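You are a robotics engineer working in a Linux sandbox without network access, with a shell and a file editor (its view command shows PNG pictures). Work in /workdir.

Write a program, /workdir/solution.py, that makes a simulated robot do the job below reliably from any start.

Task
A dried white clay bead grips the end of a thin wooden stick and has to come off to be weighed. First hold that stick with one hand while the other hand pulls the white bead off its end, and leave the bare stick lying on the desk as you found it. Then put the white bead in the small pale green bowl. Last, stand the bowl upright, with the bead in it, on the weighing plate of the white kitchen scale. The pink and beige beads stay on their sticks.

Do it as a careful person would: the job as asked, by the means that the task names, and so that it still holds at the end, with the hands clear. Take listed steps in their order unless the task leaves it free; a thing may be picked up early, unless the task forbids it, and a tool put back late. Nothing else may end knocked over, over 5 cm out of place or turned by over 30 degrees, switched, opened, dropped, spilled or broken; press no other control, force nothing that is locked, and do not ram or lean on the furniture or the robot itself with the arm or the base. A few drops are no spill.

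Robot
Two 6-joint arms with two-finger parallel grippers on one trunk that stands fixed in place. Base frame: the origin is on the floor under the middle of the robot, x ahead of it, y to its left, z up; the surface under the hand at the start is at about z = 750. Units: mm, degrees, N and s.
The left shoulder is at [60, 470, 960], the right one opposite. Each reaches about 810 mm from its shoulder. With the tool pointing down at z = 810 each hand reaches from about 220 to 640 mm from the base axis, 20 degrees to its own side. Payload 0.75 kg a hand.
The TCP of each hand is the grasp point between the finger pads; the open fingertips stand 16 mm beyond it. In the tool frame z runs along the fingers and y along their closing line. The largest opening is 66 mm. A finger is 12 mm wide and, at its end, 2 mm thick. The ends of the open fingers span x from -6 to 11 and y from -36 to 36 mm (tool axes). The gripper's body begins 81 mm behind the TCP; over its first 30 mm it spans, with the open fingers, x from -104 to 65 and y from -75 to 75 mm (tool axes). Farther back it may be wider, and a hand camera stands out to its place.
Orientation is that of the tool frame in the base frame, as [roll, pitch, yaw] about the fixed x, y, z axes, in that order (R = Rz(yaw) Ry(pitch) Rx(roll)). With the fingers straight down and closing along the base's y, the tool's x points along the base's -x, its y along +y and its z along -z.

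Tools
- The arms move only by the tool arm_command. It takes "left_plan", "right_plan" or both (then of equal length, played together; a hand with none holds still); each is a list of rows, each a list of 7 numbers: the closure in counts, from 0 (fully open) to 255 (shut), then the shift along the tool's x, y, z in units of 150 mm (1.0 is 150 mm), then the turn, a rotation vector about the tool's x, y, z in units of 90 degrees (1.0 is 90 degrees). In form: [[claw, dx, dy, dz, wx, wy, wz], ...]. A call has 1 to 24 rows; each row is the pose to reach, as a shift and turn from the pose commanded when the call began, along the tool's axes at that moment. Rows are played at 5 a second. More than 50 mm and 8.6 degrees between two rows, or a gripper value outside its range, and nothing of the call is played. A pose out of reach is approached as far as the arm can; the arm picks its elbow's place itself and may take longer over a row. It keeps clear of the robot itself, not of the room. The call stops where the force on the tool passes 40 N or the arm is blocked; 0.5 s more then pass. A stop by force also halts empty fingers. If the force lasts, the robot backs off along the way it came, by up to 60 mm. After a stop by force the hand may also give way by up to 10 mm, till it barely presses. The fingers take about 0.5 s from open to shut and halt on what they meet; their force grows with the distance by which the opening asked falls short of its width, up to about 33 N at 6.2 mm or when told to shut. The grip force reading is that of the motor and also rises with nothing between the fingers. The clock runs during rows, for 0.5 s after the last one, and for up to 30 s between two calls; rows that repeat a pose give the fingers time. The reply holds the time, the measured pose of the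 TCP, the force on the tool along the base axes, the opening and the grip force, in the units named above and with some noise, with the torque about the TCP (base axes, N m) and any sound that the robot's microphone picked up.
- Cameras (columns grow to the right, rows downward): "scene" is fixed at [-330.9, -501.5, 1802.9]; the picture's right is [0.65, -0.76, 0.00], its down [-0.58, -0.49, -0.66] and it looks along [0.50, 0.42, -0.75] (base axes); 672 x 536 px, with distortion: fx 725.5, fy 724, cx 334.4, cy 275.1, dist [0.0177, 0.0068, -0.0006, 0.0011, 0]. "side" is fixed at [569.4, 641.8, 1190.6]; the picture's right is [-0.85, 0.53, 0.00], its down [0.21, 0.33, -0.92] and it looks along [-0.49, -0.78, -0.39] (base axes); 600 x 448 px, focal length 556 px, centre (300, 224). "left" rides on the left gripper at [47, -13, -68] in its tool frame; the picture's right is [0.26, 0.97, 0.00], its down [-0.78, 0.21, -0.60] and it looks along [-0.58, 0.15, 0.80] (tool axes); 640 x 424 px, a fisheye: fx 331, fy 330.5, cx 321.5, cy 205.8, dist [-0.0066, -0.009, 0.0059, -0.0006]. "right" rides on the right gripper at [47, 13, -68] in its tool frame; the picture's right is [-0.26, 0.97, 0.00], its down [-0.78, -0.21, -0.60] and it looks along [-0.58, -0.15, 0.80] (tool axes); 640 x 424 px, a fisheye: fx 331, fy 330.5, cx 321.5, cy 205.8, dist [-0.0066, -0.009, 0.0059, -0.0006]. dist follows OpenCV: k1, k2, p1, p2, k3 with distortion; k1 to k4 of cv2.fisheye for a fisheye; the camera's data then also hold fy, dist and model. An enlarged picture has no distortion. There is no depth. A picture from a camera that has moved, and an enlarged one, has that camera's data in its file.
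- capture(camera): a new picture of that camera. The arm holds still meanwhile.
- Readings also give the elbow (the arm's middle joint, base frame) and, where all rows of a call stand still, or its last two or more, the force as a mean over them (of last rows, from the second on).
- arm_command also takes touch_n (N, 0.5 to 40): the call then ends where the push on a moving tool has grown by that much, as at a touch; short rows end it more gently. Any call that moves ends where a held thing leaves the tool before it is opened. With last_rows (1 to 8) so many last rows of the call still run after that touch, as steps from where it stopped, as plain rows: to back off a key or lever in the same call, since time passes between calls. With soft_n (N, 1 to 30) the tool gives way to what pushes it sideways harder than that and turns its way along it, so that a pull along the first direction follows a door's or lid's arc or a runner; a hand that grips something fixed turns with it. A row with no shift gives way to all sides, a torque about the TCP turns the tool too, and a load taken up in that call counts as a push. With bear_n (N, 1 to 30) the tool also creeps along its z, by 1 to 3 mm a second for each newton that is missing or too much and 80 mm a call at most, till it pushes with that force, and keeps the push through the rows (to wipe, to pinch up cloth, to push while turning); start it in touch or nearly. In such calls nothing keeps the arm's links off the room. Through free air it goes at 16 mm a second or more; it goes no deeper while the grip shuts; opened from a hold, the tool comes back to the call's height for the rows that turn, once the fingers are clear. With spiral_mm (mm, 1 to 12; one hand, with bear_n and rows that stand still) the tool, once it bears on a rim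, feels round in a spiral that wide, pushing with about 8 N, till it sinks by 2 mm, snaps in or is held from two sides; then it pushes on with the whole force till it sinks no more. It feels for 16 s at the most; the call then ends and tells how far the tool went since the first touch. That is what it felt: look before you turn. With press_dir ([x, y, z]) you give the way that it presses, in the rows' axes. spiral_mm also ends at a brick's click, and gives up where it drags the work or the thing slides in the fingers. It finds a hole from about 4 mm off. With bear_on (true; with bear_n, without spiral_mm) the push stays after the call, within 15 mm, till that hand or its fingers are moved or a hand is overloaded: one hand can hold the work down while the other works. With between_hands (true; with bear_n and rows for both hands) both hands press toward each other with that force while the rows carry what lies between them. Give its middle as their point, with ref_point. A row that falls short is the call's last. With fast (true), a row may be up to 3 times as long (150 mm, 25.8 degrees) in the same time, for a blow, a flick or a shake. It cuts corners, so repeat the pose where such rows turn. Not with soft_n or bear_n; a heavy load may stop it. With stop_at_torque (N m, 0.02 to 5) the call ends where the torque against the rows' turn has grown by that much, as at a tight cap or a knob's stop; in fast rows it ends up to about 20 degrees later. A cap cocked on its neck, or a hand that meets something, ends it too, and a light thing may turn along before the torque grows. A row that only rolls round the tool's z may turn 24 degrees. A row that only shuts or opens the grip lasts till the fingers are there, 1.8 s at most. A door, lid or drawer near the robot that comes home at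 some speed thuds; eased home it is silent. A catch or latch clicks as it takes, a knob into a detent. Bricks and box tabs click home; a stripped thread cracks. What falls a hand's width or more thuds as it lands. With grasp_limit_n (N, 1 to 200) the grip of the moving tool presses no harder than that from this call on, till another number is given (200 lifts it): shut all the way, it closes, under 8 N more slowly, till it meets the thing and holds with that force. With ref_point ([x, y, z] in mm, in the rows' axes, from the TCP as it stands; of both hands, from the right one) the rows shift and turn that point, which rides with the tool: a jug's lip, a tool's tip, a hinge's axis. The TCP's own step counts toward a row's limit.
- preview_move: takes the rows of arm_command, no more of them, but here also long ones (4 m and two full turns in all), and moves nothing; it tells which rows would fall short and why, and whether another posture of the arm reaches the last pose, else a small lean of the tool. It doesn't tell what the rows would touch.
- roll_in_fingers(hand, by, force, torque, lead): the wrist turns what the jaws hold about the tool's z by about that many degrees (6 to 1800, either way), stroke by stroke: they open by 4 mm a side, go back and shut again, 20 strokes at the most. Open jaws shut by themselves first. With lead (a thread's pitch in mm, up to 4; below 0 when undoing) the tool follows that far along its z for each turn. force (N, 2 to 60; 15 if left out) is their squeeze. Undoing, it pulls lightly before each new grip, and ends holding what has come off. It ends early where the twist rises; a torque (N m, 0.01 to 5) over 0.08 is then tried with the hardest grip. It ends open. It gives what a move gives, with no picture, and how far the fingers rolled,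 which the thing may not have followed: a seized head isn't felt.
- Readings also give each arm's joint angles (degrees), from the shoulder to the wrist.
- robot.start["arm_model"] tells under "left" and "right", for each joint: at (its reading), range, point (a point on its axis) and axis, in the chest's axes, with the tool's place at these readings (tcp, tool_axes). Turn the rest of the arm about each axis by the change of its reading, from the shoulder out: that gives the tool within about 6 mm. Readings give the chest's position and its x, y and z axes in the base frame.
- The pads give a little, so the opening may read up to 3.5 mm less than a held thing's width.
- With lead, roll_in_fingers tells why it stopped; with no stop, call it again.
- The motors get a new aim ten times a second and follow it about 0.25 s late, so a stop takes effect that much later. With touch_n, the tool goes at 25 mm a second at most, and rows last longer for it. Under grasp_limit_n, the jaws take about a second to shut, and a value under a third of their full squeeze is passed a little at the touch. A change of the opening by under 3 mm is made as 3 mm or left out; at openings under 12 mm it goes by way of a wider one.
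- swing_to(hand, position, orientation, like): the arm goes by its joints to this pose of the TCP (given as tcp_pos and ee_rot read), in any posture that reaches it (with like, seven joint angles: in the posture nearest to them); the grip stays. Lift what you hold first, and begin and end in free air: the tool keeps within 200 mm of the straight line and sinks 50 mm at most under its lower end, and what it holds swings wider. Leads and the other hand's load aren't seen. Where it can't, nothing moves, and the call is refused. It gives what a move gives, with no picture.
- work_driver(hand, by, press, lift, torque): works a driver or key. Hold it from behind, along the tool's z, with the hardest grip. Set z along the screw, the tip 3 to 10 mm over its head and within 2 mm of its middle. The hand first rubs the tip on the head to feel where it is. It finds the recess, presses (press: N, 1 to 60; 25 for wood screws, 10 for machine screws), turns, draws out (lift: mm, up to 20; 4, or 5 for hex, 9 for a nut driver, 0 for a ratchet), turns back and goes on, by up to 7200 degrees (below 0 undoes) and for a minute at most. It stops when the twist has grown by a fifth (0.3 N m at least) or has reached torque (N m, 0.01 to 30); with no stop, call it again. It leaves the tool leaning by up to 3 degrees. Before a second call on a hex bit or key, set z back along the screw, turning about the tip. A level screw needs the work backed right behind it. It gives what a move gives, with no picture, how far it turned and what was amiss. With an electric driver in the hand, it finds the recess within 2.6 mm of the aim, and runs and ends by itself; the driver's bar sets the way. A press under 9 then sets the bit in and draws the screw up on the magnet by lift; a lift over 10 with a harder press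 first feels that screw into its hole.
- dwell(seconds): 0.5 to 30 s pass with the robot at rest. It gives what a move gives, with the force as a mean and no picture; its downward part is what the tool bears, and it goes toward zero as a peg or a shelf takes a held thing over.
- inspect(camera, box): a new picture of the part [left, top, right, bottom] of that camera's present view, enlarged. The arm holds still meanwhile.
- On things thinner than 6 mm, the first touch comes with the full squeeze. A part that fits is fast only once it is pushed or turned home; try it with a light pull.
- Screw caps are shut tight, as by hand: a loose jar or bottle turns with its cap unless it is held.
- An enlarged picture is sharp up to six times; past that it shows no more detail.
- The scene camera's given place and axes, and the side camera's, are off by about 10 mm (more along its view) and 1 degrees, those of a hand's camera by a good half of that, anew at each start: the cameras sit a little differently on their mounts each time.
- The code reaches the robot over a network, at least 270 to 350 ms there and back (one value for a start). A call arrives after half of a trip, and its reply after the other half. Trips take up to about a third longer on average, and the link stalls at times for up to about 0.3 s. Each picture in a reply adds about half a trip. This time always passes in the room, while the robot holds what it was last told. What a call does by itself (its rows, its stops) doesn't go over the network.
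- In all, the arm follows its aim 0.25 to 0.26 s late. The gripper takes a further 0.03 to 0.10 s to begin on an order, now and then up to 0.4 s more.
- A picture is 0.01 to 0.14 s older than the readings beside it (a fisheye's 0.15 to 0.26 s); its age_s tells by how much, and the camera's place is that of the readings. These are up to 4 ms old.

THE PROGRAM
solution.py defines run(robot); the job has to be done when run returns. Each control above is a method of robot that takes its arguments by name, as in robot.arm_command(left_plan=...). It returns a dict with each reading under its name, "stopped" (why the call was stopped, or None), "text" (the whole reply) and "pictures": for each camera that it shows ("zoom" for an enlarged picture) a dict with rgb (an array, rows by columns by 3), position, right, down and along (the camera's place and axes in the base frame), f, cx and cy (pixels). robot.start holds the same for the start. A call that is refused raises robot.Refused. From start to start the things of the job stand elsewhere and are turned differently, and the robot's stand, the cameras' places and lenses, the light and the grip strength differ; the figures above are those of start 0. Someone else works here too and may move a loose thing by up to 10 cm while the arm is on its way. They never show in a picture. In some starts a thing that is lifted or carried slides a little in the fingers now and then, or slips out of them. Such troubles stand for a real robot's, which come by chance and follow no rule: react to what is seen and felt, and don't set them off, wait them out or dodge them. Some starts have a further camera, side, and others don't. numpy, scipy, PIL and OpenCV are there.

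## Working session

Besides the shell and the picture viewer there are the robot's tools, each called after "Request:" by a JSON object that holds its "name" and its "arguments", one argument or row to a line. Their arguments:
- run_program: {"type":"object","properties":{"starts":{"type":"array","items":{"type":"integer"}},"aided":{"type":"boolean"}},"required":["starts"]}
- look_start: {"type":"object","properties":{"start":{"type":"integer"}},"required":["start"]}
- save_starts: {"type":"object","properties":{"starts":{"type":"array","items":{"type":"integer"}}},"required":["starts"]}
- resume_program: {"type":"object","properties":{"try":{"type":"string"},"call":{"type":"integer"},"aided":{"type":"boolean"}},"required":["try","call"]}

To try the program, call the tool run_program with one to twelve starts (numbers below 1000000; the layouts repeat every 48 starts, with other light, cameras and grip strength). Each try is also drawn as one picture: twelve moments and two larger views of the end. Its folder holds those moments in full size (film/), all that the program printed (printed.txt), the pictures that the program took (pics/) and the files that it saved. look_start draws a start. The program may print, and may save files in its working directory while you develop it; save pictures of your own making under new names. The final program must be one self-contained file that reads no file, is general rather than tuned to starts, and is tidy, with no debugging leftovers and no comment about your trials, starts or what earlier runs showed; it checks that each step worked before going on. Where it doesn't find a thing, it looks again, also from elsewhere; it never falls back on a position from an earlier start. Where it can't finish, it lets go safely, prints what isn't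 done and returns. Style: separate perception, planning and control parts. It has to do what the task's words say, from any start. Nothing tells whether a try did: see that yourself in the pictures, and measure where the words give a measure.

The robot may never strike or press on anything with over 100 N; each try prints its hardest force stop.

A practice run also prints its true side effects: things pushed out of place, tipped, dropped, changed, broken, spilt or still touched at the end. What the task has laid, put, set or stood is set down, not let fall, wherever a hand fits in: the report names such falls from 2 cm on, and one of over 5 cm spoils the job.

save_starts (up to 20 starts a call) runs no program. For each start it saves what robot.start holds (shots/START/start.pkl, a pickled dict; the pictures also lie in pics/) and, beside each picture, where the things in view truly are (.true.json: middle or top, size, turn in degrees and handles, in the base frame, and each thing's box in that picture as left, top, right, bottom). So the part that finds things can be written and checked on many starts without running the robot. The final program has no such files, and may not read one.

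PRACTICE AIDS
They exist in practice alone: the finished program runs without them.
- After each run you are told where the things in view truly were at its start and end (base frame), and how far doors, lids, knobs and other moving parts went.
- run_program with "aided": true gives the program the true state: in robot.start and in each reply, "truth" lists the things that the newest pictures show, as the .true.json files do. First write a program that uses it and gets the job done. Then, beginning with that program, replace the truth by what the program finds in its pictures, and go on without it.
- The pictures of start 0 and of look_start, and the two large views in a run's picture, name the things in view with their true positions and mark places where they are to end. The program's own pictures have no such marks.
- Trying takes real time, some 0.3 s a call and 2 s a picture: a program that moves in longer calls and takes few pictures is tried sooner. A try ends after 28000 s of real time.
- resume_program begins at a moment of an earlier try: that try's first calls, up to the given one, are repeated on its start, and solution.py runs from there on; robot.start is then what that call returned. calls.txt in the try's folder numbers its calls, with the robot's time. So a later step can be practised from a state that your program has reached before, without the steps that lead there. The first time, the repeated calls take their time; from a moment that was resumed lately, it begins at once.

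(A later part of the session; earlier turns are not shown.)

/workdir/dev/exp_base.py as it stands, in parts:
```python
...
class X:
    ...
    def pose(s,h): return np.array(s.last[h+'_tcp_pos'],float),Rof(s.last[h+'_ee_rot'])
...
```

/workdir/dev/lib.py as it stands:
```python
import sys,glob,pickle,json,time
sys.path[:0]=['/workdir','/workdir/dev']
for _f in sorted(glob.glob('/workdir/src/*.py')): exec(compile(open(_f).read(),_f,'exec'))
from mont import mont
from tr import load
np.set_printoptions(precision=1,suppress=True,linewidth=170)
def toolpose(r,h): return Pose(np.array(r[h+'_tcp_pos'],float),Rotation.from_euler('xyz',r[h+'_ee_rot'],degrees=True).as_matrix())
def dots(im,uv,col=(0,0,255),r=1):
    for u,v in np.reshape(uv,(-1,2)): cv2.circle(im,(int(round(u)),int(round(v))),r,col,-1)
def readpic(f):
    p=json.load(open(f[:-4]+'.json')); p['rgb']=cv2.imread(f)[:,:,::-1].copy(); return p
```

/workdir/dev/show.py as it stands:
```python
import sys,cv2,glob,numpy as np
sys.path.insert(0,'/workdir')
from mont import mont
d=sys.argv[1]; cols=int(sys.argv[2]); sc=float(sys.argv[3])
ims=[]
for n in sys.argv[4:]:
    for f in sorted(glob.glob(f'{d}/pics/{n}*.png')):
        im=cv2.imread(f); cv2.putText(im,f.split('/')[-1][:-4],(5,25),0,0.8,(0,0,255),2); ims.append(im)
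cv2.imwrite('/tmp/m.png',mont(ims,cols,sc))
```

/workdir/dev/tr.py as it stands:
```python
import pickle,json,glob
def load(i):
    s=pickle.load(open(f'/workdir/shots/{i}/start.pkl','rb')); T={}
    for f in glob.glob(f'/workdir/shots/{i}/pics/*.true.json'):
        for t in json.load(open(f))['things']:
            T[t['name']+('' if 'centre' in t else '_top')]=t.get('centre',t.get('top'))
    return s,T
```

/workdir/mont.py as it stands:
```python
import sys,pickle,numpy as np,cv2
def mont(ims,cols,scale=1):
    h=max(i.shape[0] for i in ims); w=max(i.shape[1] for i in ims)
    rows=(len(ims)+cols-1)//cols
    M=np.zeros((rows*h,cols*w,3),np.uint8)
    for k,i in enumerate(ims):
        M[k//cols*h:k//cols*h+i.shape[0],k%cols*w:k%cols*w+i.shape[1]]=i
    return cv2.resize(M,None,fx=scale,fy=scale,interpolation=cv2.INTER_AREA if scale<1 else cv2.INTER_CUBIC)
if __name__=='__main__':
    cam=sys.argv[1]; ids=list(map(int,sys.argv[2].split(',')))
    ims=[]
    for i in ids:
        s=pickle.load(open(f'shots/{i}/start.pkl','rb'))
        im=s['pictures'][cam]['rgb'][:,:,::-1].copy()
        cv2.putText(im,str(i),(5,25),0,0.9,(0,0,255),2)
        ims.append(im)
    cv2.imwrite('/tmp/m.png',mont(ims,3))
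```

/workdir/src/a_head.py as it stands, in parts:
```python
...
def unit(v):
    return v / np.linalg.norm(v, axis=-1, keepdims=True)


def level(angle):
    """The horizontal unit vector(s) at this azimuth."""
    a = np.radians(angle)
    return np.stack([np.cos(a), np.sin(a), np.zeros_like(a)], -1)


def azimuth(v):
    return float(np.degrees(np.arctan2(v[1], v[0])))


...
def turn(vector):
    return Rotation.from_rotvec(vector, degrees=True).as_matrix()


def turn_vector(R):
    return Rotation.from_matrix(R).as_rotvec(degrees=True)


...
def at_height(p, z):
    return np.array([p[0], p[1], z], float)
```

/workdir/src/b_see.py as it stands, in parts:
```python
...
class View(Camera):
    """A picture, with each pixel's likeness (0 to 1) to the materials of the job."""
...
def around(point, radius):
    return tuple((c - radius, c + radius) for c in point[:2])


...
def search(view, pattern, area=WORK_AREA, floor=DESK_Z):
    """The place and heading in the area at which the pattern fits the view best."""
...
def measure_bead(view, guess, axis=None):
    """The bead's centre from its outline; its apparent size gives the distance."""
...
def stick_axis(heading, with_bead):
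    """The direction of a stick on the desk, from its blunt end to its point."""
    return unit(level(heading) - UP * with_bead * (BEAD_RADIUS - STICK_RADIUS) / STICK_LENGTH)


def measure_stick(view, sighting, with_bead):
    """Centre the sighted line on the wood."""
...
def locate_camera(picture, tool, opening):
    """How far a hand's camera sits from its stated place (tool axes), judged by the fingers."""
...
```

```bash
cd /workdir; cat > src/c_plan.py <<'E'


# ======================================================================================
# Planning
# ======================================================================================

SHOULDERS = {"left": np.array([60.0, 470.0, 960.0]), "right": np.array([60.0, -470.0, 960.0])}
UPPER_ARM, FOREARM, HAND = 305.8, 300.0, 199.7
# Joints: waist, upper arm's dip, elbow's bend, forearm's roll, wrist's pitch, hand's spin.
JOINT_LOW = np.array([-110.0, -150.0, 36.0, -165.0, 15.0, -168.0])
JOINT_HIGH = np.array([110.0, -12.0, 150.0, 165.0, 120.0, 168.0])
BODY = np.array([[x, y, z] for x in (-104, 65) for y in (-75, 75) for z in (-81, -111)], float)


def forearm_axes(waist, dip):
    return turn(waist * UP) @ turn([0.0, 90.0 + dip, 0.0])


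def pose_of(hand, joints):
    waist, dip, bend = joints[:3]
    forearm = forearm_axes(waist, dip + bend)
    R = forearm @ Rotation.from_euler("ZYZ", joints[3:], degrees=True).as_matrix()
    return Pose(SHOULDERS[hand] + UPPER_ARM * forearm_axes(waist, dip)[:, 2]
                + FOREARM * forearm[:, 2] + HAND * R[:, 2], R)


def joints_of(hand, pose):
    wrist = pose.p - HAND * pose.R[:, 2] - SHOULDERS[hand]
    bend = np.arccos(np.clip((wrist @ wrist - UPPER_ARM ** 2 - FOREARM ** 2)
                             / (2 * UPPER_ARM * FOREARM), -1, 1))
    dip = -np.arctan2(wrist[2], np.hypot(*wrist[:2])) \
        - np.arctan2(FOREARM * np.sin(bend), UPPER_ARM + FOREARM * np.cos(bend))
    waist, dip, bend = azimuth(wrist), np.degrees(dip), np.degrees(bend)
    rest = Rotation.from_matrix(forearm_axes(waist, dip + bend).T @ pose.R)
    return np.r_[waist, dip, bend, rest.as_euler("ZYZ", degrees=True)]
E
cat > /tmp/k.py <<'E'
exec(open('/workdir/dev/lib.py').read())
def fr(x,z): 
    z=unit(z); x=unit(x-(x@z)*z); return np.array([x,np.cross(z,x),z]).T
def jac(h,q):
    p0=pose_of(h,q); J=[]
    for i in range(6):
        d=np.zeros(6); d[i]=0.01; p=pose_of(h,q+d); J.append(np.r_[(p.p-p0.p)/np.radians(.01),turn_vector(p.R@p0.R.T)/.01])
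    return np.array(J).T
K=np.array([43,265,227,10.4,37,10.4])*1000
for P in ([300,0,810],[350,0,810],[400,0,810]):
  for el,ang in ((40,40),(30,50),(20,60),(50,30)):
   for roll in (0,20):
    P=np.array(P,float); e=np.radians(el)
    s=np.array([0,-np.cos(e),np.sin(e)]); zl=np.array([0,-np.sin(e),-np.cos(e)]); a=np.radians(ang)
    zr=np.array([0,np.sin(a),-np.cos(a)])
    Q=turn([0,-roll,0])
    RL=Q@fr(s,zl); RR=Q@fr(np.array([0,1,0.]),zr); s=Q@s
    L=Pose(P-s*45,RL); Rr=Pose(P,RR)
    qL=joints_of('left',L); qR=joints_of('right',Rr)
    JL=jac('left',qL); JR=jac('right',qR)
    dl=JL[:3].T@(s*20)/K; dr=JR[:3].T@(-s*20)/K
    print(P,el,ang,roll,qL.round(),qR.round(),'|',np.degrees(dl).round(),(JL[:3]@dl).round(),np.degrees(dr).round(),(JR[:3]@dr).round())
E
python3 /tmp/k.py
```

```text
[300.   0. 810.] 40 40 0 [-52. -45. 100. -85.  23. -65.] [ 55. -46.  93.  69.  23.  85.] | [-5. -2. -2. -8.  3. -0.] [-28. -47.  35.] [ 5.  1. -0.  2.  0. -0.] [-41.  21.  -7.]
[300.   0. 810.] 40 40 20 [ -57.  -47.  105. -149.   14.    7.] [ 61. -48. 100. 139.   7.   7.] | [-8. -2. -2.  1.  6.  0.] [-51. -66.  38.] [ 2.  1. -0.  0.  1. -0.] [-18.  13.  -3.]
[300.   0. 810.] 30 50 0 [ -54.  -47.   95.  -47.   24. -104.] [ 53. -45.  98. 102.  28.  51.] | [-6. -2. -2. -9. -1. -0.] [-28. -50.  30.] [ 6.  1. -1.  1.  1.  0.] [-45.  27.  -1.]
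[300.   0. 810.] 30 50 20 [ -60.  -49.  102.   21.    2. -166.] [ 58. -47. 104. 146.  23.  -3.] | [-8. -2. -2. -0. -6.  0.] [-47. -67.  35.] [ 3.  1. -1. -0.  1.  0.] [-27.  20.   2.]
[300.   0. 810.] 20 60 0 [ -56.  -47.   89.  -21.   33. -130.] [ 51. -42. 101. 120.  39.  31.] | [-6. -1. -2. -9. -4.  0.] [-36. -60.  28.] [ 6.  0. -1.  1.  1.  0.] [-46.  31.   5.]
[300.   0. 810.] 20 60 20 [ -63.  -49.   97.   26.   17. -173.] [ 55. -43. 106. 145.  38.  -5.] | [-7. -1. -2. -1. -6.  0.] [-49. -68.  29.] [ 5.  0. -1. -0.  1. -0.] [-35.  26.   7.]
[300.   0. 810.] 50 30 0 [ -50.  -42.  103. -112.   32.  -37.] [ 57. -46.  86.  35.  28. 119.] | [-4. -2. -2. -7.  5. -0.] [-19. -46.  43.] [ 4.  1.  0.  2. -1. -0.] [-36.  16. -12.]
[300.   0. 810.] 50 30 20 [ -54.  -43.  107. -147.   29.    8.] [ 64. -48.  94. -17.   9. 165.] | [-7. -2. -2.  1.  6.  0.] [-52. -61.  41.] [ 1.  1. -0.  0. -1.  0.] [-8.  5. -8.]
[350.   0. 810.] 40 40 0 [-47. -42.  91. -73.  28. -74.] [ 50. -42.  85.  61.  29.  90.] | [ -6.  -2.  -2. -10.   2.  -0.] [-33. -57.  38.] [ 6.  1. -0.  2.  0.  0.] [-50.  30.  -9.]
[350.   0. 810.] 40 40 20 [ -51.  -44.   98. -122.   14.  -15.] [ 55. -45.  93.  98.   9.  43.] | [-9. -2. -2. -1.  6.  0.] [-63. -75.  37.] [ 3.  1. -0.  0.  1. -0.] [-28.  18.  -6.]
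[350.   0. 810.] 30 50 0 [ -49.  -43.   87.  -42.   29. -105.] [ 48. -41.  90.  89.  31.  60.] | [ -7.  -2.  -2. -10.  -2.  -0.] [-38. -64.  34.] [ 7.  1. -0.  2.  1. -0.] [-55.  36.  -3.]
[350.   0. 810.] 30 50 20 [ -54.  -46.   95.  -30.    6. -110.] [ 52. -44.  97. 128.  22.  11.] | [-9. -2. -2. -2. -2.  0.] [-51. -63.  28.] [ 5.  1. -1.  0.  1.  0.] [-37.  27.   1.]
[350.   0. 810.] 20 60 0 [ -51.  -43.   81.  -20.   38. -126.] [ 46. -39.  93. 109.  40.  40.] | [ -7.  -1.  -2. -11.  -4.  -0.] [-48. -74.  30.] [ 7.  0. -1.  2.  1. -0.] [-57.  41.   4.]
[350.   0. 810.] 20 60 20 [ -57.  -46.   90.   15.   19. -157.] [ 49. -40.  98. 133.  36.   3.] | [-9. -1. -2. -3. -6. -0.] [-54. -77.  29.] [ 6.  0. -1.  0.  1. -0.] [-46.  35.   6.]
[350.   0. 810.] 50 30 0 [-45. -39.  94. -98.  33. -47.] [ 52. -41.  78.  34.  34. 117.] | [-5. -2. -2. -9.  4.  0.] [-24. -53.  45.] [ 5.  1.  0.  2. -0.  0.] [-45.  24. -14.]
[350.   0. 810.] 50 30 20 [ -48.  -40.   99. -132.   28.   -3.] [ 58. -45.  88.   4.  12. 139.] | [-8. -2. -2. -1.  6.  0.] [-58. -70.  41.] [ 2.  1. -0.  1. -1.  0.] [-14.   8. -10.]
[400.   0. 810.] 40 40 0 [-42. -37.  82. -63.  32. -81.] [ 45. -37.  75.  54.  34.  94.] | [ -7.  -2.  -2. -12.   1.   0.] [-39. -70.  42.] [ 7.  1.  0.  2. -0.  0.] [-60.  41. -11.]
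[400.   0. 810.] 40 40 20 [-46. -40.  90. -97.  15. -38.] [ 50. -41.  85.  74.  13.  64.] | [-10.  -2.  -2.  -4.   5.   0.] [-73. -83.  33.] [ 4.  1. -0.  1.  0.  0.] [-37.  25.  -9.]
[400.   0. 810.] 30 50 0 [ -44.  -38.   77.  -38.   35. -106.] [ 43. -37.  80.  78.  35.  69.] | [ -8.  -2.  -2. -12.  -2.   0.] [-48. -80.  38.] [ 8.  1. -0.  2.  0.  0.] [-65.  48.  -4.]
[400.   0. 810.] 30 50 20 [ -49.  -42.   87.  -32.   11. -104.] [ 47. -40.  88. 110.  23.  26.] | [-10.  -2.  -2.  -4.  -1.   0.] [-61. -76.  28.] [ 6.  1. -1.  1.  1. -0.] [-47.  37.  -2.]
[400.   0. 810.] 20 60 0 [ -47.  -37.   70.  -20.   44. -124.] [ 41. -35.  83.  98.  41.  50.] | [ -9.  -1.  -2. -13.  -3.   0.] [-61. -91.  32.] [ 9.  0. -0.  2.  1. -0.] [-68.  54.   3.]
[400.   0. 810.] 20 60 20 [ -52.  -42.   82.    6.   22. -144.] [ 44. -37.  90. 120.  36.  13.] | [-10.  -1.  -2.  -5.  -5.   0.] [-63. -89.  29.] [ 7.  0. -1.  1.  1.  0.] [-56.  46.   4.]
[400.   0. 810.] 50 30 0 [-40. -34.  84. -86.  36. -57.] [ 47. -36.  68.  32.  40. 116.] | [ -6.  -2.  -2. -11.   3.   0.] [-28. -63.  49.] [ 6.  2.  0.  2. -0.  0.] [-53.  34. -16.]
[400.   0. 810.] 50 30 20 [ -43.  -36.   91. -116.   27.  -16.] [ 53. -41.  80.  14.  16. 125.] | [-9. -2. -2. -3.  6. -0.] [-65. -81.  42.] [ 3.  1.  0.  1. -1.  0.] [-22.  14. -13.]
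```

```bash
cd /workdir; cat >> src/c_plan.py <<'E'


def tool_axes(x, z):
    z = unit(z)
    x = unit(x - (x @ z) * z)
    return np.array([x, np.cross(z, x), z]).T


def to_tool(pose, point):
    return pose.R.T @ (point - pose.p)


def to_base(pose, point):
    return pose.p + pose.R @ point


def placed(R, tool_point, point):
    """The pose with these axes that brings a point of the tool to a point of the room."""
    return Pose(point - R @ np.array(tool_point, float), R)


def raised(pose, height):
    return Pose(pose.p + height * UP, pose.R)


def backed(pose, distance):
    return Pose(pose.p - distance * pose.R[:, 2], pose.R)


def leaned(R, toward, angle):
    """The axes tipped so that the wrist goes toward this azimuth."""
    return turn(np.cross(UP, level(toward)) * angle) @ R


def path(hand, start, goal, shares):
    """Poses on a straight line, turning the way that the joints can follow."""
    first, last = joints_of(hand, start), joints_of(hand, goal)
    twist = turn_vector(goal.R @ start.R.T)
    direct = np.linalg.norm(twist) < 45 and np.abs(last - first).max() < 120
    return [Pose(start.p + t * (goal.p - start.p), turn(t * twist) @ start.R if direct
                 else pose_of(hand, first + t * (last - first)).R) for t in shares]


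def path_length(hand, start, goal):
    """In mm, with a degree counted as six."""
    poses = path(hand, start, goal, np.linspace(0, 1, 7))
    return sum(max(np.linalg.norm(b.p - a.p), 6 * np.linalg.norm(turn_vector(b.R @ a.R.T)))
               for a, b in zip(poses, poses[1:]))
E
cat > src/d_control.py <<'E'


# ======================================================================================
# Control
# ======================================================================================

# How far friction leaves each joint behind its command.
JOINT_LAG = np.array([0.1, 0.9, 0.4, 0.15, 0.25, 0.15])
ROW_SHIFT, ROW_TURN, MOST_ROWS = 49.0, 8.4, 24


class Stopped(Exception):
    """A move ended early: the hand met something or lost what it held."""


class Arm:
    """One arm: its readings, the pose that it is meant to have and the one it was told."""

    def __init__(self, hand, start):
        self.hand = hand
        self.claw = 0.0
        self.read(start)
        self.forget_command()

    def read(self, reply):
        self.pose = Pose(np.array(reply[self.hand + "_tcp_pos"], float), Rotation.from_euler(
            "xyz", reply[self.hand + "_ee_rot"], degrees=True).as_matrix())
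        self.opening = reply[self.hand + "_gripper_width"]

    def forget_command(self):
        self.aim = self.command = self.pose
        self.sense = np.zeros(6)

    def commands_for(self, start, poses):
        """Commands that lead each joint by its lag, in the sense in which it is to turn."""
        before, commands = joints_of(self.hand, start), []
        for pose in poses:
            joints = joints_of(self.hand, pose)
            moves = np.abs(joints - before) > 0.04
            self.sense = np.where(moves, np.sign(joints - before), self.sense)
            before = np.where(moves, joints, before)
            commands.append(pose_of(self.hand, joints + JOINT_LAG * self.sense))
        self.aim = poses[-1]
        return commands

    def absorb_error(self):
        """After a free move, count what is left of the error as an offset of the commands."""
        error = joints_of(self.hand, self.pose) - joints_of(self.hand, self.aim)
        self.command = pose_of(self.hand, joints_of(self.hand, self.command) + 0.7 * error)

    def rows_for(self, commands):
        R = self.command.R
        rows = [[float(x) for x in (self.claw, *to_tool(self.command, pose.p) / 150,
                                    *turn_vector(R.T @ pose.R) / 90)] for pose in commands]
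        self.command = commands[-1]
        return rows


class Motion:
    """Moves the arms and works the grippers."""

    def __init__(self, robot):
        self.robot = robot
        self.arms = {hand: Arm(hand, robot.start) for hand in SHOULDERS}

    def move(self, step=35.0, within=None, touching=False, **goals):
        """Take each named hand to its goal; with `within`, correct till it is that near."""
        for _ in range(4):
            starts = {hand: self.arms[hand].aim if touching else self.arms[hand].pose
                      for hand in goals}
            length = max(path_length(hand, starts[hand], goals[hand]) for hand in goals)
            count = int(1.2 * length / step) + 2
            shares = 1 - (1 - np.arange(1, count + 1) / count) ** 1.5
            self.play({hand: self.arms[hand].commands_for(
                starts[hand], path(hand, starts[hand], goal, shares))
                for hand, goal in goals.items()})
            for hand in () if touching else goals:
                self.arms[hand].absorb_error()
            if within is None or all(np.linalg.norm(self.arms[hand].pose.p - goal.p) < within
                                     for hand, goal in goals.items()):
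                return

    def grip(self, hand, opening, rows=3, **options):
        arm = self.arms[hand]
        arm.claw = 255 * (1 - opening / FULL_OPENING)
        self.play({hand: [arm.command] * rows}, **options)

    def play(self, commands, **options):
        """Send the commands, split into rows and calls of the sizes that are allowed."""
        fine = {hand: [] for hand in commands}
        before = [self.arms[hand].command for hand in commands]
        for poses in zip(*commands.values()):
            twists = [turn_vector(b.R @ a.R.T) for a, b in zip(before, poses)]
            count = 1 + int(max(*(np.linalg.norm(twists, axis=1) / ROW_TURN),
                                *(np.linalg.norm(b.p - a.p) / ROW_SHIFT
                                  for a, b in zip(before, poses))))
            for hand, a, b, twist in zip(commands, before, poses, twists):
                fine[hand] += [Pose(a.p + t * (b.p - a.p), turn(t * twist) @ a.R)
                               for t in np.arange(1, count + 1) / count]
            before = poses
        for first in range(0, len(fine[hand]), MOST_ROWS):
            reply = self.robot.arm_command(**options, **{
                hand + "_plan": self.arms[hand].rows_for(poses[first:first + MOST_ROWS])
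                for hand, poses in fine.items()})
            for arm in self.arms.values():
                arm.read(reply)
            if reply["stopped"]:
                for hand in commands:
                    self.arms[hand].forget_command()
                raise Stopped(reply["stopped"])
E
cat > dev/debug.py <<'E'


# ---- debugging only ----
import pickle, sys
np.set_printoptions(precision=1, suppress=True, linewidth=200)
LOG = []
class Spy:
    def __init__(s, robot):
        s.r = robot; s.start = robot.start; s.Refused = robot.Refused; s.n = 0; s.last = robot.start
    def __getattr__(s, name):
        def call(**kw):
            r = getattr(s.r, name)(**kw); s.n += 1; SPY[0] = s
            if 'left_tcp_pos' in r: s.last = r
            LOG.append((s.n, name, kw, {k: v for k, v in r.items() if k != 'pictures'}))
            if r.get('stopped'): print('   STOP', s.n, r['text'][:400])
            return r
        return call
SPY = [None]
_move = Motion.move
def show(m, hands, tag):
    L = SPY[0].last
    for h in hands:
        a = m.arms[h]
        print(f"  {SPY[0].n:3d} {tag} t={L['t']:.0f} {h[0]}", a.pose.p, 'e', a.pose.p - a.aim.p, 'dq', joints_of(h, a.pose) - joints_of(h, a.aim), 'F', L[h + '_force'], 'w', a.opening, 'q', joints_of(h, a.pose).round().astype(int))
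def move(s, *a, **kw):
    _move(s, *a, **kw); show(s, [h for h in kw if h in s.arms], 'mv')
Motion.move = move
_grip = Motion.grip
def grip(s, hand, *a, **kw):
    _grip(s, hand, *a, **kw); print(f"  {SPY[0].n:3d} grip", hand, a, 'w', s.arms[hand].opening, 'g', SPY[0].last[hand + '_grasp_force'])
Motion.grip = grip
_run = run
def run(robot):
    try: _run(Spy(robot))
    finally: pickle.dump(LOG, open('log.pkl', 'wb'))
E
cat > /tmp/exp1.py <<'E'


def run(robot):
    m = Motion(robot); L, R = m.arms['left'], m.arms['right']
    shift = {h: locate_camera(robot.start['pictures'][h], m.arms[h].pose, m.arms[h].opening)[0] for h in m.arms}
    def look(h):
        return View(robot.capture(camera=h)['pictures'][h], m.arms[h].pose.R @ shift[h])
    DOWN = np.diag([-1., 1, -1])
    m.move(left=Pose(np.array([300, 230, 950.]), DOWN), right=Pose(np.array([300, -260, 950.]), DOWN))
    S = search(View(robot.capture(camera='scene')['pictures']['scene']), BEAD_ON_STICK); print(S)
    for back, rad in ((130, 90), (70, 50), (35, 30)):
        Rg = tool_axes(-level(S.heading), -UP)
        G = placed(Rg, (TIP_X, 0, TIP_Z), at_height(S.p + 45 * level(S.heading), DESK_Z))
        m.move(left=Pose(G.p + back * UP - level(S.heading) * (20 + back / 8), Rg))
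        v = look('left'); S = search(v, BEAD_ON_STICK, around(S.p, rad))
        B = measure_bead(v, S.p + 2 * UP, stick_axis(S.heading, True)); S = measure_stick(v, S._replace(p=B.p), True); print(S, B.score)
    floor = S.p[2] - BEAD_RADIUS
    Rg = tool_axes(-level(S.heading), -UP)
    G = placed(Rg, (TIP_X, 0, TIP_Z), at_height(S.p + 45 * level(S.heading), floor))
    m.grip('left', 24)
    m.move(left=raised(G, 14), within=2); look('left')
    m.move(left=raised(G, -3), step=8, touching=True); look('left')
    m.grip('left', 0, rows=4); look('left')
    pick = L.pose
    m.move(left=raised(G, 25), step=10); v = look('left')
    B = measure_bead(v, to_base(L.pose, to_tool(pick, S.p))); inhand = to_tool(L.pose, B.p); print('in hand', inhand, to_tool(pick, S.p), B.score)
    P = np.array([350, 0, 815.]); e = 35
    RL = leaned(tool_axes(level(-90), -UP), 90, e); RR = leaned(tool_axes(level(90), -UP), -90, 40)
    m.move(left=placed(RL, inhand, P), right=backed(placed(RR, (3, 0, 7), P), 130), within=4)
    v = look('left'); B = measure_bead(v, to_base(L.pose, inhand)); inhand = to_tool(L.pose, B.p); print('in hand', inhand, B.score)
    P = B.p
    m.grip('right', 44)
    for back in (70, 30, 12):
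        m.move(right=backed(placed(RR, (3, 0, 7), P), back), within=3)
        v = look('right'); B = search(v, BEAD, around(P, 30), P[2] - BEAD_RADIUS); print(B)
        B = measure_bead(v, B.p); P = B.p; print(B, to_tool(R.pose, P))
    m.move(right=placed(RR, (3, 0, 7), P), within=1.5, step=10)
    look('right'); look('left'); robot.capture(camera='scene')
    m.grip('right', 0, rows=4); look('right'); look('left')
    s = unit(P - to_base(L.pose, np.array([TIP_X, 0, 11])))
    s = L.pose.R @ unit(inhand - [TIP_X, 0, 11]); print('s', s * 100)
    a, b = L.aim, R.aim
    for d in range(10, 101, 10):
        m.move(left=Pose(a.p - s * d / 2, a.R), right=Pose(b.p + s * d / 2, b.R), touching=True)
        print('gap', to_tool(L.pose, R.pose.p)); look('left')
    look('right'); robot.capture(camera='scene')
E
cat src/*.py /tmp/exp1.py dev/debug.py > solution.py; python3 -c "import solution"
```

```text
(no output)
```

Request:
{"name": "run_program", "arguments": {
  "starts": [0]
}}

```text
start 0: the program ran to its end; ended at 65 s after 56 calls; force stops 0; side effects: stick was pushed out of place; stick is still touched; stick/cap is still touched; picture: runs/007_start0/film.png
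truly, at the start (base frame, mm): white bead stick middle [333.0, -14.0, 756.0], turned -90.0 degrees; white clay bead middle [296.0, -29.0, 760.0], turned -90.0 degrees; bead bowl top [319.0, -279.0, 757.0], turned 56.0 degrees; bead bowl middle [319.0, -279.0, 767.0], turned 56.0 degrees; kitchen scale pan top [328.0, 200.0, 768.0], turned -90.0 degrees; tablet next key middle [557.0, -368.0, 852.0], slid to -0.0 (shut 0.0, open 1.0); tablet back key middle [545.0, -356.0, 827.0], slid to -0.0 (shut 0.0, open 1.0); tablet power key middle [527.0, -337.0, 787.0], slid to -0.0 (shut 0.0, open 1.0); white tablet middle [608.0, -294.0, 818.0], turned -136.0 degrees; tablet holder middle [611.0, -297.0, 817.0], turned to 0.1 degrees (shut 0.0, open -45.0); pointed clay offcut middle [485.0, -29.0, 755.0]; kitchen scale tare button middle [247.0, 161.0, 769.0], slid to -0.0 (shut 0.0, open 2.0); tablet case stand middle [624.0, -311.0, 794.0], turned to 0.0 degrees (shut 0.0, open -40.0); clay trimming middle [455.0, -94.0, 754.0], turned -90.0 degrees; kitchen scale middle [310.0, 200.0, 759.0], turned -90.0 degrees; lamp head middle [652.0, -190.0, 1115.0], turned to 15.0 degrees (shut 0.0, open 30.0)
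truly, at the end (base frame, mm): white bead stick middle [351.0, 64.0, 767.0], turned -69.0 degrees; white clay bead middle [346.0, -34.0, 848.0], turned -72.0 degrees; bead bowl top [319.0, -279.0, 757.0], turned 56.0 degrees; bead bowl middle [319.0, -279.0, 767.0], turned 56.0 degrees; kitchen scale pan top [328.0, 200.0, 768.0], turned -90.0 degrees; kitchen scale middle [310.0, 200.0, 759.0], turned -90.0 degrees; kitchen scale tare button middle [247.0, 161.0, 769.0], slid to -0.0 (shut 0.0, open 2.0); clay trimming middle [455.0, -94.0, 754.0], turned -90.0 degrees; pointed clay offcut middle [485.0, -29.0, 755.0]; clay trimming middle [488.0, -42.0, 753.0], turned -90.0 degrees; green modelling tool middle [483.0, -128.0, 756.0], turned 37.0 degrees; blue clay ball middle [465.0, 235.0, 769.0]; clay trimming middle [518.0, -77.0, 753.0], turned -90.0 degrees; clay trimming middle [536.0, -48.0, 753.0], turned -90.0 degrees; clay trimming middle [552.0, -51.0, 753.0], turned -90.0 degrees; creased clay boot middle [553.0, -78.0, 758.0]
truly, parts that move: tablet next key slides from 0 (shut) to 1 (open) mm: -0 at the start, -0 to -0 on the way, -0 at the end; tablet back key slides from 0 (shut) to 1 (open) mm: -0 at the start, -0 to -0 on the way, -0 at the end; tablet power key slides from 0 (shut) to 1 (open) mm: -0 at the start, -0 to -0 on the way, -0 at the end; tablet holder turns from 0 (shut) to -45 (open) degrees: 0.1 at the start, 0.1 to 0.1 on the way, 0.1 at the end; kitchen scale tare button slides from 0 (shut) to 2 (open) mm: -0 at the start, -0 to -0 on the way, -0 at the end; tablet case stand turns from 0 (shut) to -40 (open) degrees: 0 at the start, 0 to 0 on the way, 0 at the end; lamp head turns from 0 (shut) to 30 (open) degrees: 15 at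 the start, 15 to 15 on the way, 15 at the end
9.5 12.6]
   39 mv t=51 l [348.5  56.  785.9] e [-1.  -0.6  1.9] dq [-0.1 -0.3  0.3 -0.7 -0.1  0.3] F [3.5, -2.2, 3.9] w 2.5 q [-46 -45  94 -61  27 -84]
   39 mv t=51 r [339.9 -11.2 818.6] e [-1.2  0.9 -3.8] dq [ 0.2  0.6 -0.4 -0.5  0.2  0.4] F [9.9, 12.4, -8.8] w 18.2 q [ 50 -45  88  61  29  89]
gap [73.7  8.8 12.1]
   41 mv t=53 l [348.4  59.  783.7] e [-1.  -1.5  2.9] dq [-0.2 -0.4  0.3 -0.7 -0.2  0.2] F [1.8, -3.0, 4.7] w 2.5 q [-46 -45  94 -62  27 -82]
   41 mv t=53 r [340.6 -14.9 822.9] e [-0.6  1.  -2.7] dq [ 0.1  0.5 -0.4 -0.6  0.2  0.4] F [8.9, 13.4, -9.8] w 18.2 q [ 49 -46  89  61  29  89]
gap [82.9  8.1 10.8]
   43 mv t=54 l [348.8  63.1 780.6] e [-0.5 -1.2  3. ] dq [-0.1 -0.4  0.2 -0.7 -0.1  0.2] F [1.7, -3.0, 5.3] w 2.5 q [-45 -44  95 -64  27 -80]
   43 mv t=54 r [339.9 -18.2 826.3] e [-1.4  1.6 -2.4] dq [ 0.2  0.4 -0.4 -0.5  0.1  0.6] F [9.4, 13.2, -8.9] w 18.2 q [ 49 -47  90  60  29  89]
gap [92.7  9.2  9.8]
   45 mv t=56 l [348.7  65.8 778.2] e [-0.5 -2.4  3.8] dq [-0.2 -0.4  0.1 -0.8  0.1  0.3] F [2.7, -4.2, 4.8] w 2.5 q [-45 -44  95 -65  27 -79]
   45 mv t=56 r [339.6 -22.8 828.5] e [-1.8  0.8 -3.4] dq [ 0.2  0.5 -0.2 -0.5  0.1  0.4] F [9.9, 13.1, -8.1] w 18.2 q [ 49 -48  91  60  29  89]
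gap [101.3   9.4  10.7]
   47 mv t=58 l [348.5  66.1 778. ] e [-0.6 -5.9  6.8] dq [-0.4 -0.6 -0.3 -0.9  0.1  0.1] F [4.6, -7.6, 6.4] w 2.5 q [-45 -44  96 -67  27 -77]
   47 mv t=58 r [340.8 -27.1 832.4] e [-0.7  0.4 -2.7] dq [-0.   0.5 -0.3 -0.2  0.4 -0. ] F [9.1, 12.1, -9.3] w 18.2 q [ 48 -49  91  60  30  88]
gap [107.4   7.7  10.7]
   49 mv t=60 l [349.6  71.3 774.7] e [ 0.6 -4.6  6.7] dq [-0.2 -0.6 -0.2 -0.7  0.2 -0. ] F [2.3, -4.9, 6.9] w 2.5 q [-44 -44  96 -68  27 -75]
   49 mv t=60 r [341.4 -30.5 837.2] e [-0.2  0.8 -1.1] dq [ 0.   0.3 -0.4 -0.6  0.3  0.3] F [10.4, 12.4, -8.4] w 18.2 q [ 48 -49  92  60  30  89]
gap [119.1   8.4   9. ]
   51 mv t=62 l [349.3  75.  771.3] e [ 0.4 -4.7  6.4] dq [-0.2 -0.6 -0.2 -1.   0.2  0.5] F [2.6, -4.5, 7.8] w 2.5 q [-44 -44  97 -69  27 -73]
   51 mv t=62 r [339.8 -34.5 840. ] e [-1.9  0.7 -1.5] dq [ 0.2  0.2 -0.1 -0.3  0.2  0.2] F [11.3, 13.1, -7.3] w 18.2 q [ 48 -50  93  60  30  89]
gap [129.    9.4   8.7]
   53 mv t=64 l [349.1  77.8 769.6] e [ 0.3 -5.8  7.9] dq [-0.4 -0.7 -0.2 -0.6  0.2 -0.2] F [2.0, -4.3, 7.1] w 2.5 q [-44 -44  98 -70  27 -72]
   53 mv t=64 r [340.2 -37.4 842.8] e [-1.6  1.6 -1.9] dq [ 0.3  0.3 -0.2 -0.3  0.   0.5] F [10.2, 13.0, -8.9] w 18.2 q [ 47 -51  93  60  30  89]
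gap [136.2   8.9   8.4]
```

```bash
cd /workdir; head -48 runs/007_start0/printed.txt; python3 dev/show.py runs/007_start0 4 0.7 01 02 03 04 05; ls runs/007_start0/pics | grep png | tr '\n' ' '
```

```text
    1 mv t=3 l [300.8 228.9 950.1] e [ 0.8 -1.1  0.1] dq [-0.   0.1 -0.2  0.  -0.1 -0.1] F [8.7, -10.2, 0.3] w 66.1 q [-45 -78 100   0  68 -45]
    1 mv t=3 r [ 300.5 -261.8  949.3] e [ 0.5 -1.8 -0.7] dq [-0.1 -0.2  0.3 -0.4 -0.3  0.3] F [12.9, 9.1, 0.8] w 66.1 q [ 41 -82 105   0  68  41]
Sighting(p=array([309.5,  -1.5, 758.5]), heading=20.0, score=0.458462119102478)
    3 mv t=8 l [319.5   6.1 894.6] e [-1.3  3.5 -1.4] dq [ 0.  -0.7  1.5  0.1 -0.6 -0.1] F [-10.9, 19.3, -1.7] w 66.1 q [-61 -39  50   0  79 -81]
Sighting(p=array([296.8, -35.8, 761.5]), heading=np.float64(22.71352984062836), score=0.699893057346344) 0.5694444444444444
    5 mv t=11 l [315.8 -29.3 836.7] e [ 0.9 -1.   0.7] dq [ 0.1 -0.1 -0.  -0.  -0.3  0.3] F [-5.8, 13.2, 2.7] w 66.1 q [-63 -29  42   0  76 -85]
Sighting(p=array([294.9, -35. , 758.6]), heading=np.float64(22.71690086801341), score=0.8256441354751587) 1.0
    7 mv t=14 l [314.9 -27.  800.6] e [-2.  -1.2 -0.4] dq [-0.2  0.3 -0.4 -0.1  0.4 -0.5] F [1.9, -3.5, 4.6] w 66.1 q [-63 -26  44   0  72 -86]
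Sighting(p=array([294.7, -34.8, 758.8]), heading=np.float64(22.672378545833823), score=0.8296436071395874) 1.0
    9 grip left (24,) w 24.4 g 0.0
   10 mv t=18 l [339.1 -17.8 778.6] e [-0.2 -1.6  0.3] dq [-0.2  0.7 -1.5  0.2  1.3  0.1] F [-10.7, 19.8, 4.2] w 24.4 q [-60 -23  43   0  71 -83]
   12 mv t=20 l [339.8 -15.3 766.1] e [0.5 0.9 4.8] dq [ 0.  -0.8  0.6  0.2 -0.1  0.2] F [-0.6, -2.1, 13.1] w 23.2 q [-60 -23  45   0  68 -83]
   14 grip left (0,) w 2.5 g 32.4
   16 mv t=25 l [339.9 -13.7 786.9] e [ 0.6  2.5 -2.4] dq [ 0.2  0.1  0.3  0.1  0.  -0.3] F [-1.3, 3.2, -6.7] w 2.5 q [-60 -25  44   0  71 -83]
in hand [49.2 -0.3  8.3] [49.2  1.2  7.1] 0.4861111111111111
   18 mv t=31 l [349.1  45.  791.2] e [-0.6 -0.1 -2.4] dq [ 0.2  0.4  0.1 -1.8  0.3  2.3] F [11.6, -10.4, -8.8] w 2.5 q [-47 -44  91 -58  28 -87]
   18 mv t=31 r [349.3 -91.1 915.7] e [-0.7 -0.7 -2.3] dq [ 0.   0.2 -0.1 -0.6  0.2  0.4] F [-9.8, -10.1, 1.0] w 66.1 q [ 41 -64  97  49  40  96]
in hand [51.2 -1.1  7.5] 0.4166666666666667
   20 grip right (44,) w 44.0 g 0.1
   21 mv t=34 r [348.8 -52.1 869.9] e [-1.1  0.8 -2. ] dq [ 0.3  0.2 -0.2 -0.9 -0.1  0.6] F [-9.4, -11.4, 4.9] w 44.0 q [ 45 -55  94  54  34  93]
Sighting(p=array([343.9,   0.4, 814.8]), heading=0.0, score=0.9050717949867249)
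Sighting(p=array([343.3,   5.8, 806.1]), heading=0.0, score=1.0) [ 4.1 -5.4 86.1]
   23 mv t=36 r [342.5 -20.2 831.6] e [-0.8  0.1 -0.9] dq [ 0.1  0.   0.2  0.3 -0.2 -0.2] F [-8.7, -10.9, 4.8] w 44.0 q [ 49 -48  90  60  29  89]
Sighting(p=array([340.3,   4.3, 806.1]), heading=0.0, score=0.9173451066017151)
Sighting(p=array([341.4,   6.1, 808.9]), heading=0.0, score=1.0) [ 5.6 -1.2 34.3]
   25 mv t=38 r [341.8  -9.4 821.9] e [ 0.4 -1.   0.3] dq [-0.1 -0.1  0.2  0.4 -0.1 -0.5] F [-8.4, -12.8, 5.6] w 44.0 q [ 50 -45  88  61  28  89]
Sighting(p=array([339.9,   4.6, 808.9]), heading=0.0, score=0.8921543955802917)
Sighting(p=array([340.9,   6.3, 809.4]), heading=0.0, score=1.0) [ 3.9 -1.  19.7]
   28 mv t=42 r [341.5  -0.4 812.6] e [ 0.6  0.1 -0.2] dq [-0.1  0.1 -0.2 -0.4  0.2  0.5] F [6.9, 8.0, -4.9] w 44.0 q [ 50 -43  86  61  28  90]
   32 grip right (0,) w 18.2 g 33.1
s [  1.8 -77.   63.8]
   35 mv t=47 l [348.1  45.8 793.2] e [-1.5 -3.1  2.8] dq [-0.3 -0.2 -0.2 -0.3  0.2  0.2] F [0.8, -2.1, 3.8] w 2.5 q [-47 -45  92 -58  28 -88]
   35 mv t=47 r [340.8  -3.9 814.4] e [-0.2  0.5 -1.6] dq [ 0.1  0.3 -0.3 -0.4  0.1  0.5] F [10.3, 13.1, -9.1] w 18.2 q [ 50 -44  87  61  28  90]
gap [52.8  7.  11.5]
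   37 mv t=49 l [348.7  51.2 789.5] e [-0.8 -1.6  2.3] dq [-0.2 -0.3  0.  -0.  -0.  -0.5] F [2.6, -2.2, 3.7] w 2.5 q [-46 -45  93 -59  28 -87]
   37 mv t=49 r [339.5  -8.1 815.9] e [-1.6  0.1 -3.3] dq [ 0.1  0.4 -0.2 -0.5  0.2  0.4] F [8.8, 13.7, -8.9] w 18.2 q [ 50 -45  88  61  28  89]
gap [63.6  9.5 12.6]
   39 mv t=51 l [348.5  56.  785.9] e [-1.  -0.6  1.9] dq [-0.1 -0.3  0.3 -0.7 -0.1  0.3] F [3.5, -2.2, 3.9] w 2.5 q [-46 -45  94 -61  27 -84]
   39 mv t=51 r [339.9 -11.2 818.6] e [-1.2  0.9 -3.8] dq [ 0.2  0.6 -0.4 -0.5  0.2  0.4] F [9.9, 12.4, -8.8] w 18.2 q [ 50 -45  88  61  29  89]
gap [73.7  8.8 12.1]
   41 mv t=53 l [348.4  59.  783.7] e [-1.  -1.5  2.9] dq [-0.2 -0.4  0.3 -0.7 -0.2  0.2] F [1.8, -3.0, 4.7] w 2.5 q [-46 -45  94 -62  27 -82]
   41 mv t=53 r [340.6 -14.9 822.9] e [-0.6  1.  -2.7] dq [ 0.1  0.5 -0.4 -0.6  0.2  0.4] F [8.9, 13.4, -9.8] w 18.2 q [ 49 -46  89  61  29  89]
gap [82.9  8.1 10.8]
   43 mv t=54 l [348.8  63.1 780.6] e [-0.5 -1.2  3. ] dq [-0.1 -0.4  0.2 -0.7 -0.1  0.2] F [1.7, -3.0, 5.3] w 2.5 q [-45 -44  95 -64  27 -80]
   43 mv t=54 r [339.9 -18.2 826.3] e [-1.4  1.6 -2.4] dq [ 0.2  0.4 -0.4 -0.5  0.1  0.6] F [9.4, 13.2, -8.9] w 18.2 q [ 49 -47  90  60  29  89]
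gap [92.7  9.2  9.8]
   45 mv t=56 l [348.7  65.8 778.2] e [-0.5 -2.4  3.8] dq [-0.2 -0.4  0.1 -0.8  0.1  0.3] F [2.7, -4.2, 4.8] w 2.5 q [-45 -44  95 -65  27 -79]
   45 mv t=56 r [339.6 -22.8 828.5] e [-1.8  0.8 -3.4] dq [ 0.2  0.5 -0.2 -0.5  0.1  0.4] F [9.9, 13.1, -8.1] w 18.2 q [ 49 -48  91  60  29  89]
000_left.png 000_right.png 000_scene.png 000_side.png 002_scene.png 004_left.png 007_left.png 010_left.png 013_left.png 016_left.png 018_left.png 020_left.png 023_left.png 026_right.png 029_right.png 031_right.png 035_right.png 036_left.png 037_scene.png 039_right.png 040_left.png 042_left.png 045_left.png 047_left.png 049_left.png 052_left.png 054_left.png 056_left.png 059_left.png 061_left.png 063_left.png 064_right.png 065_scene.png 
```

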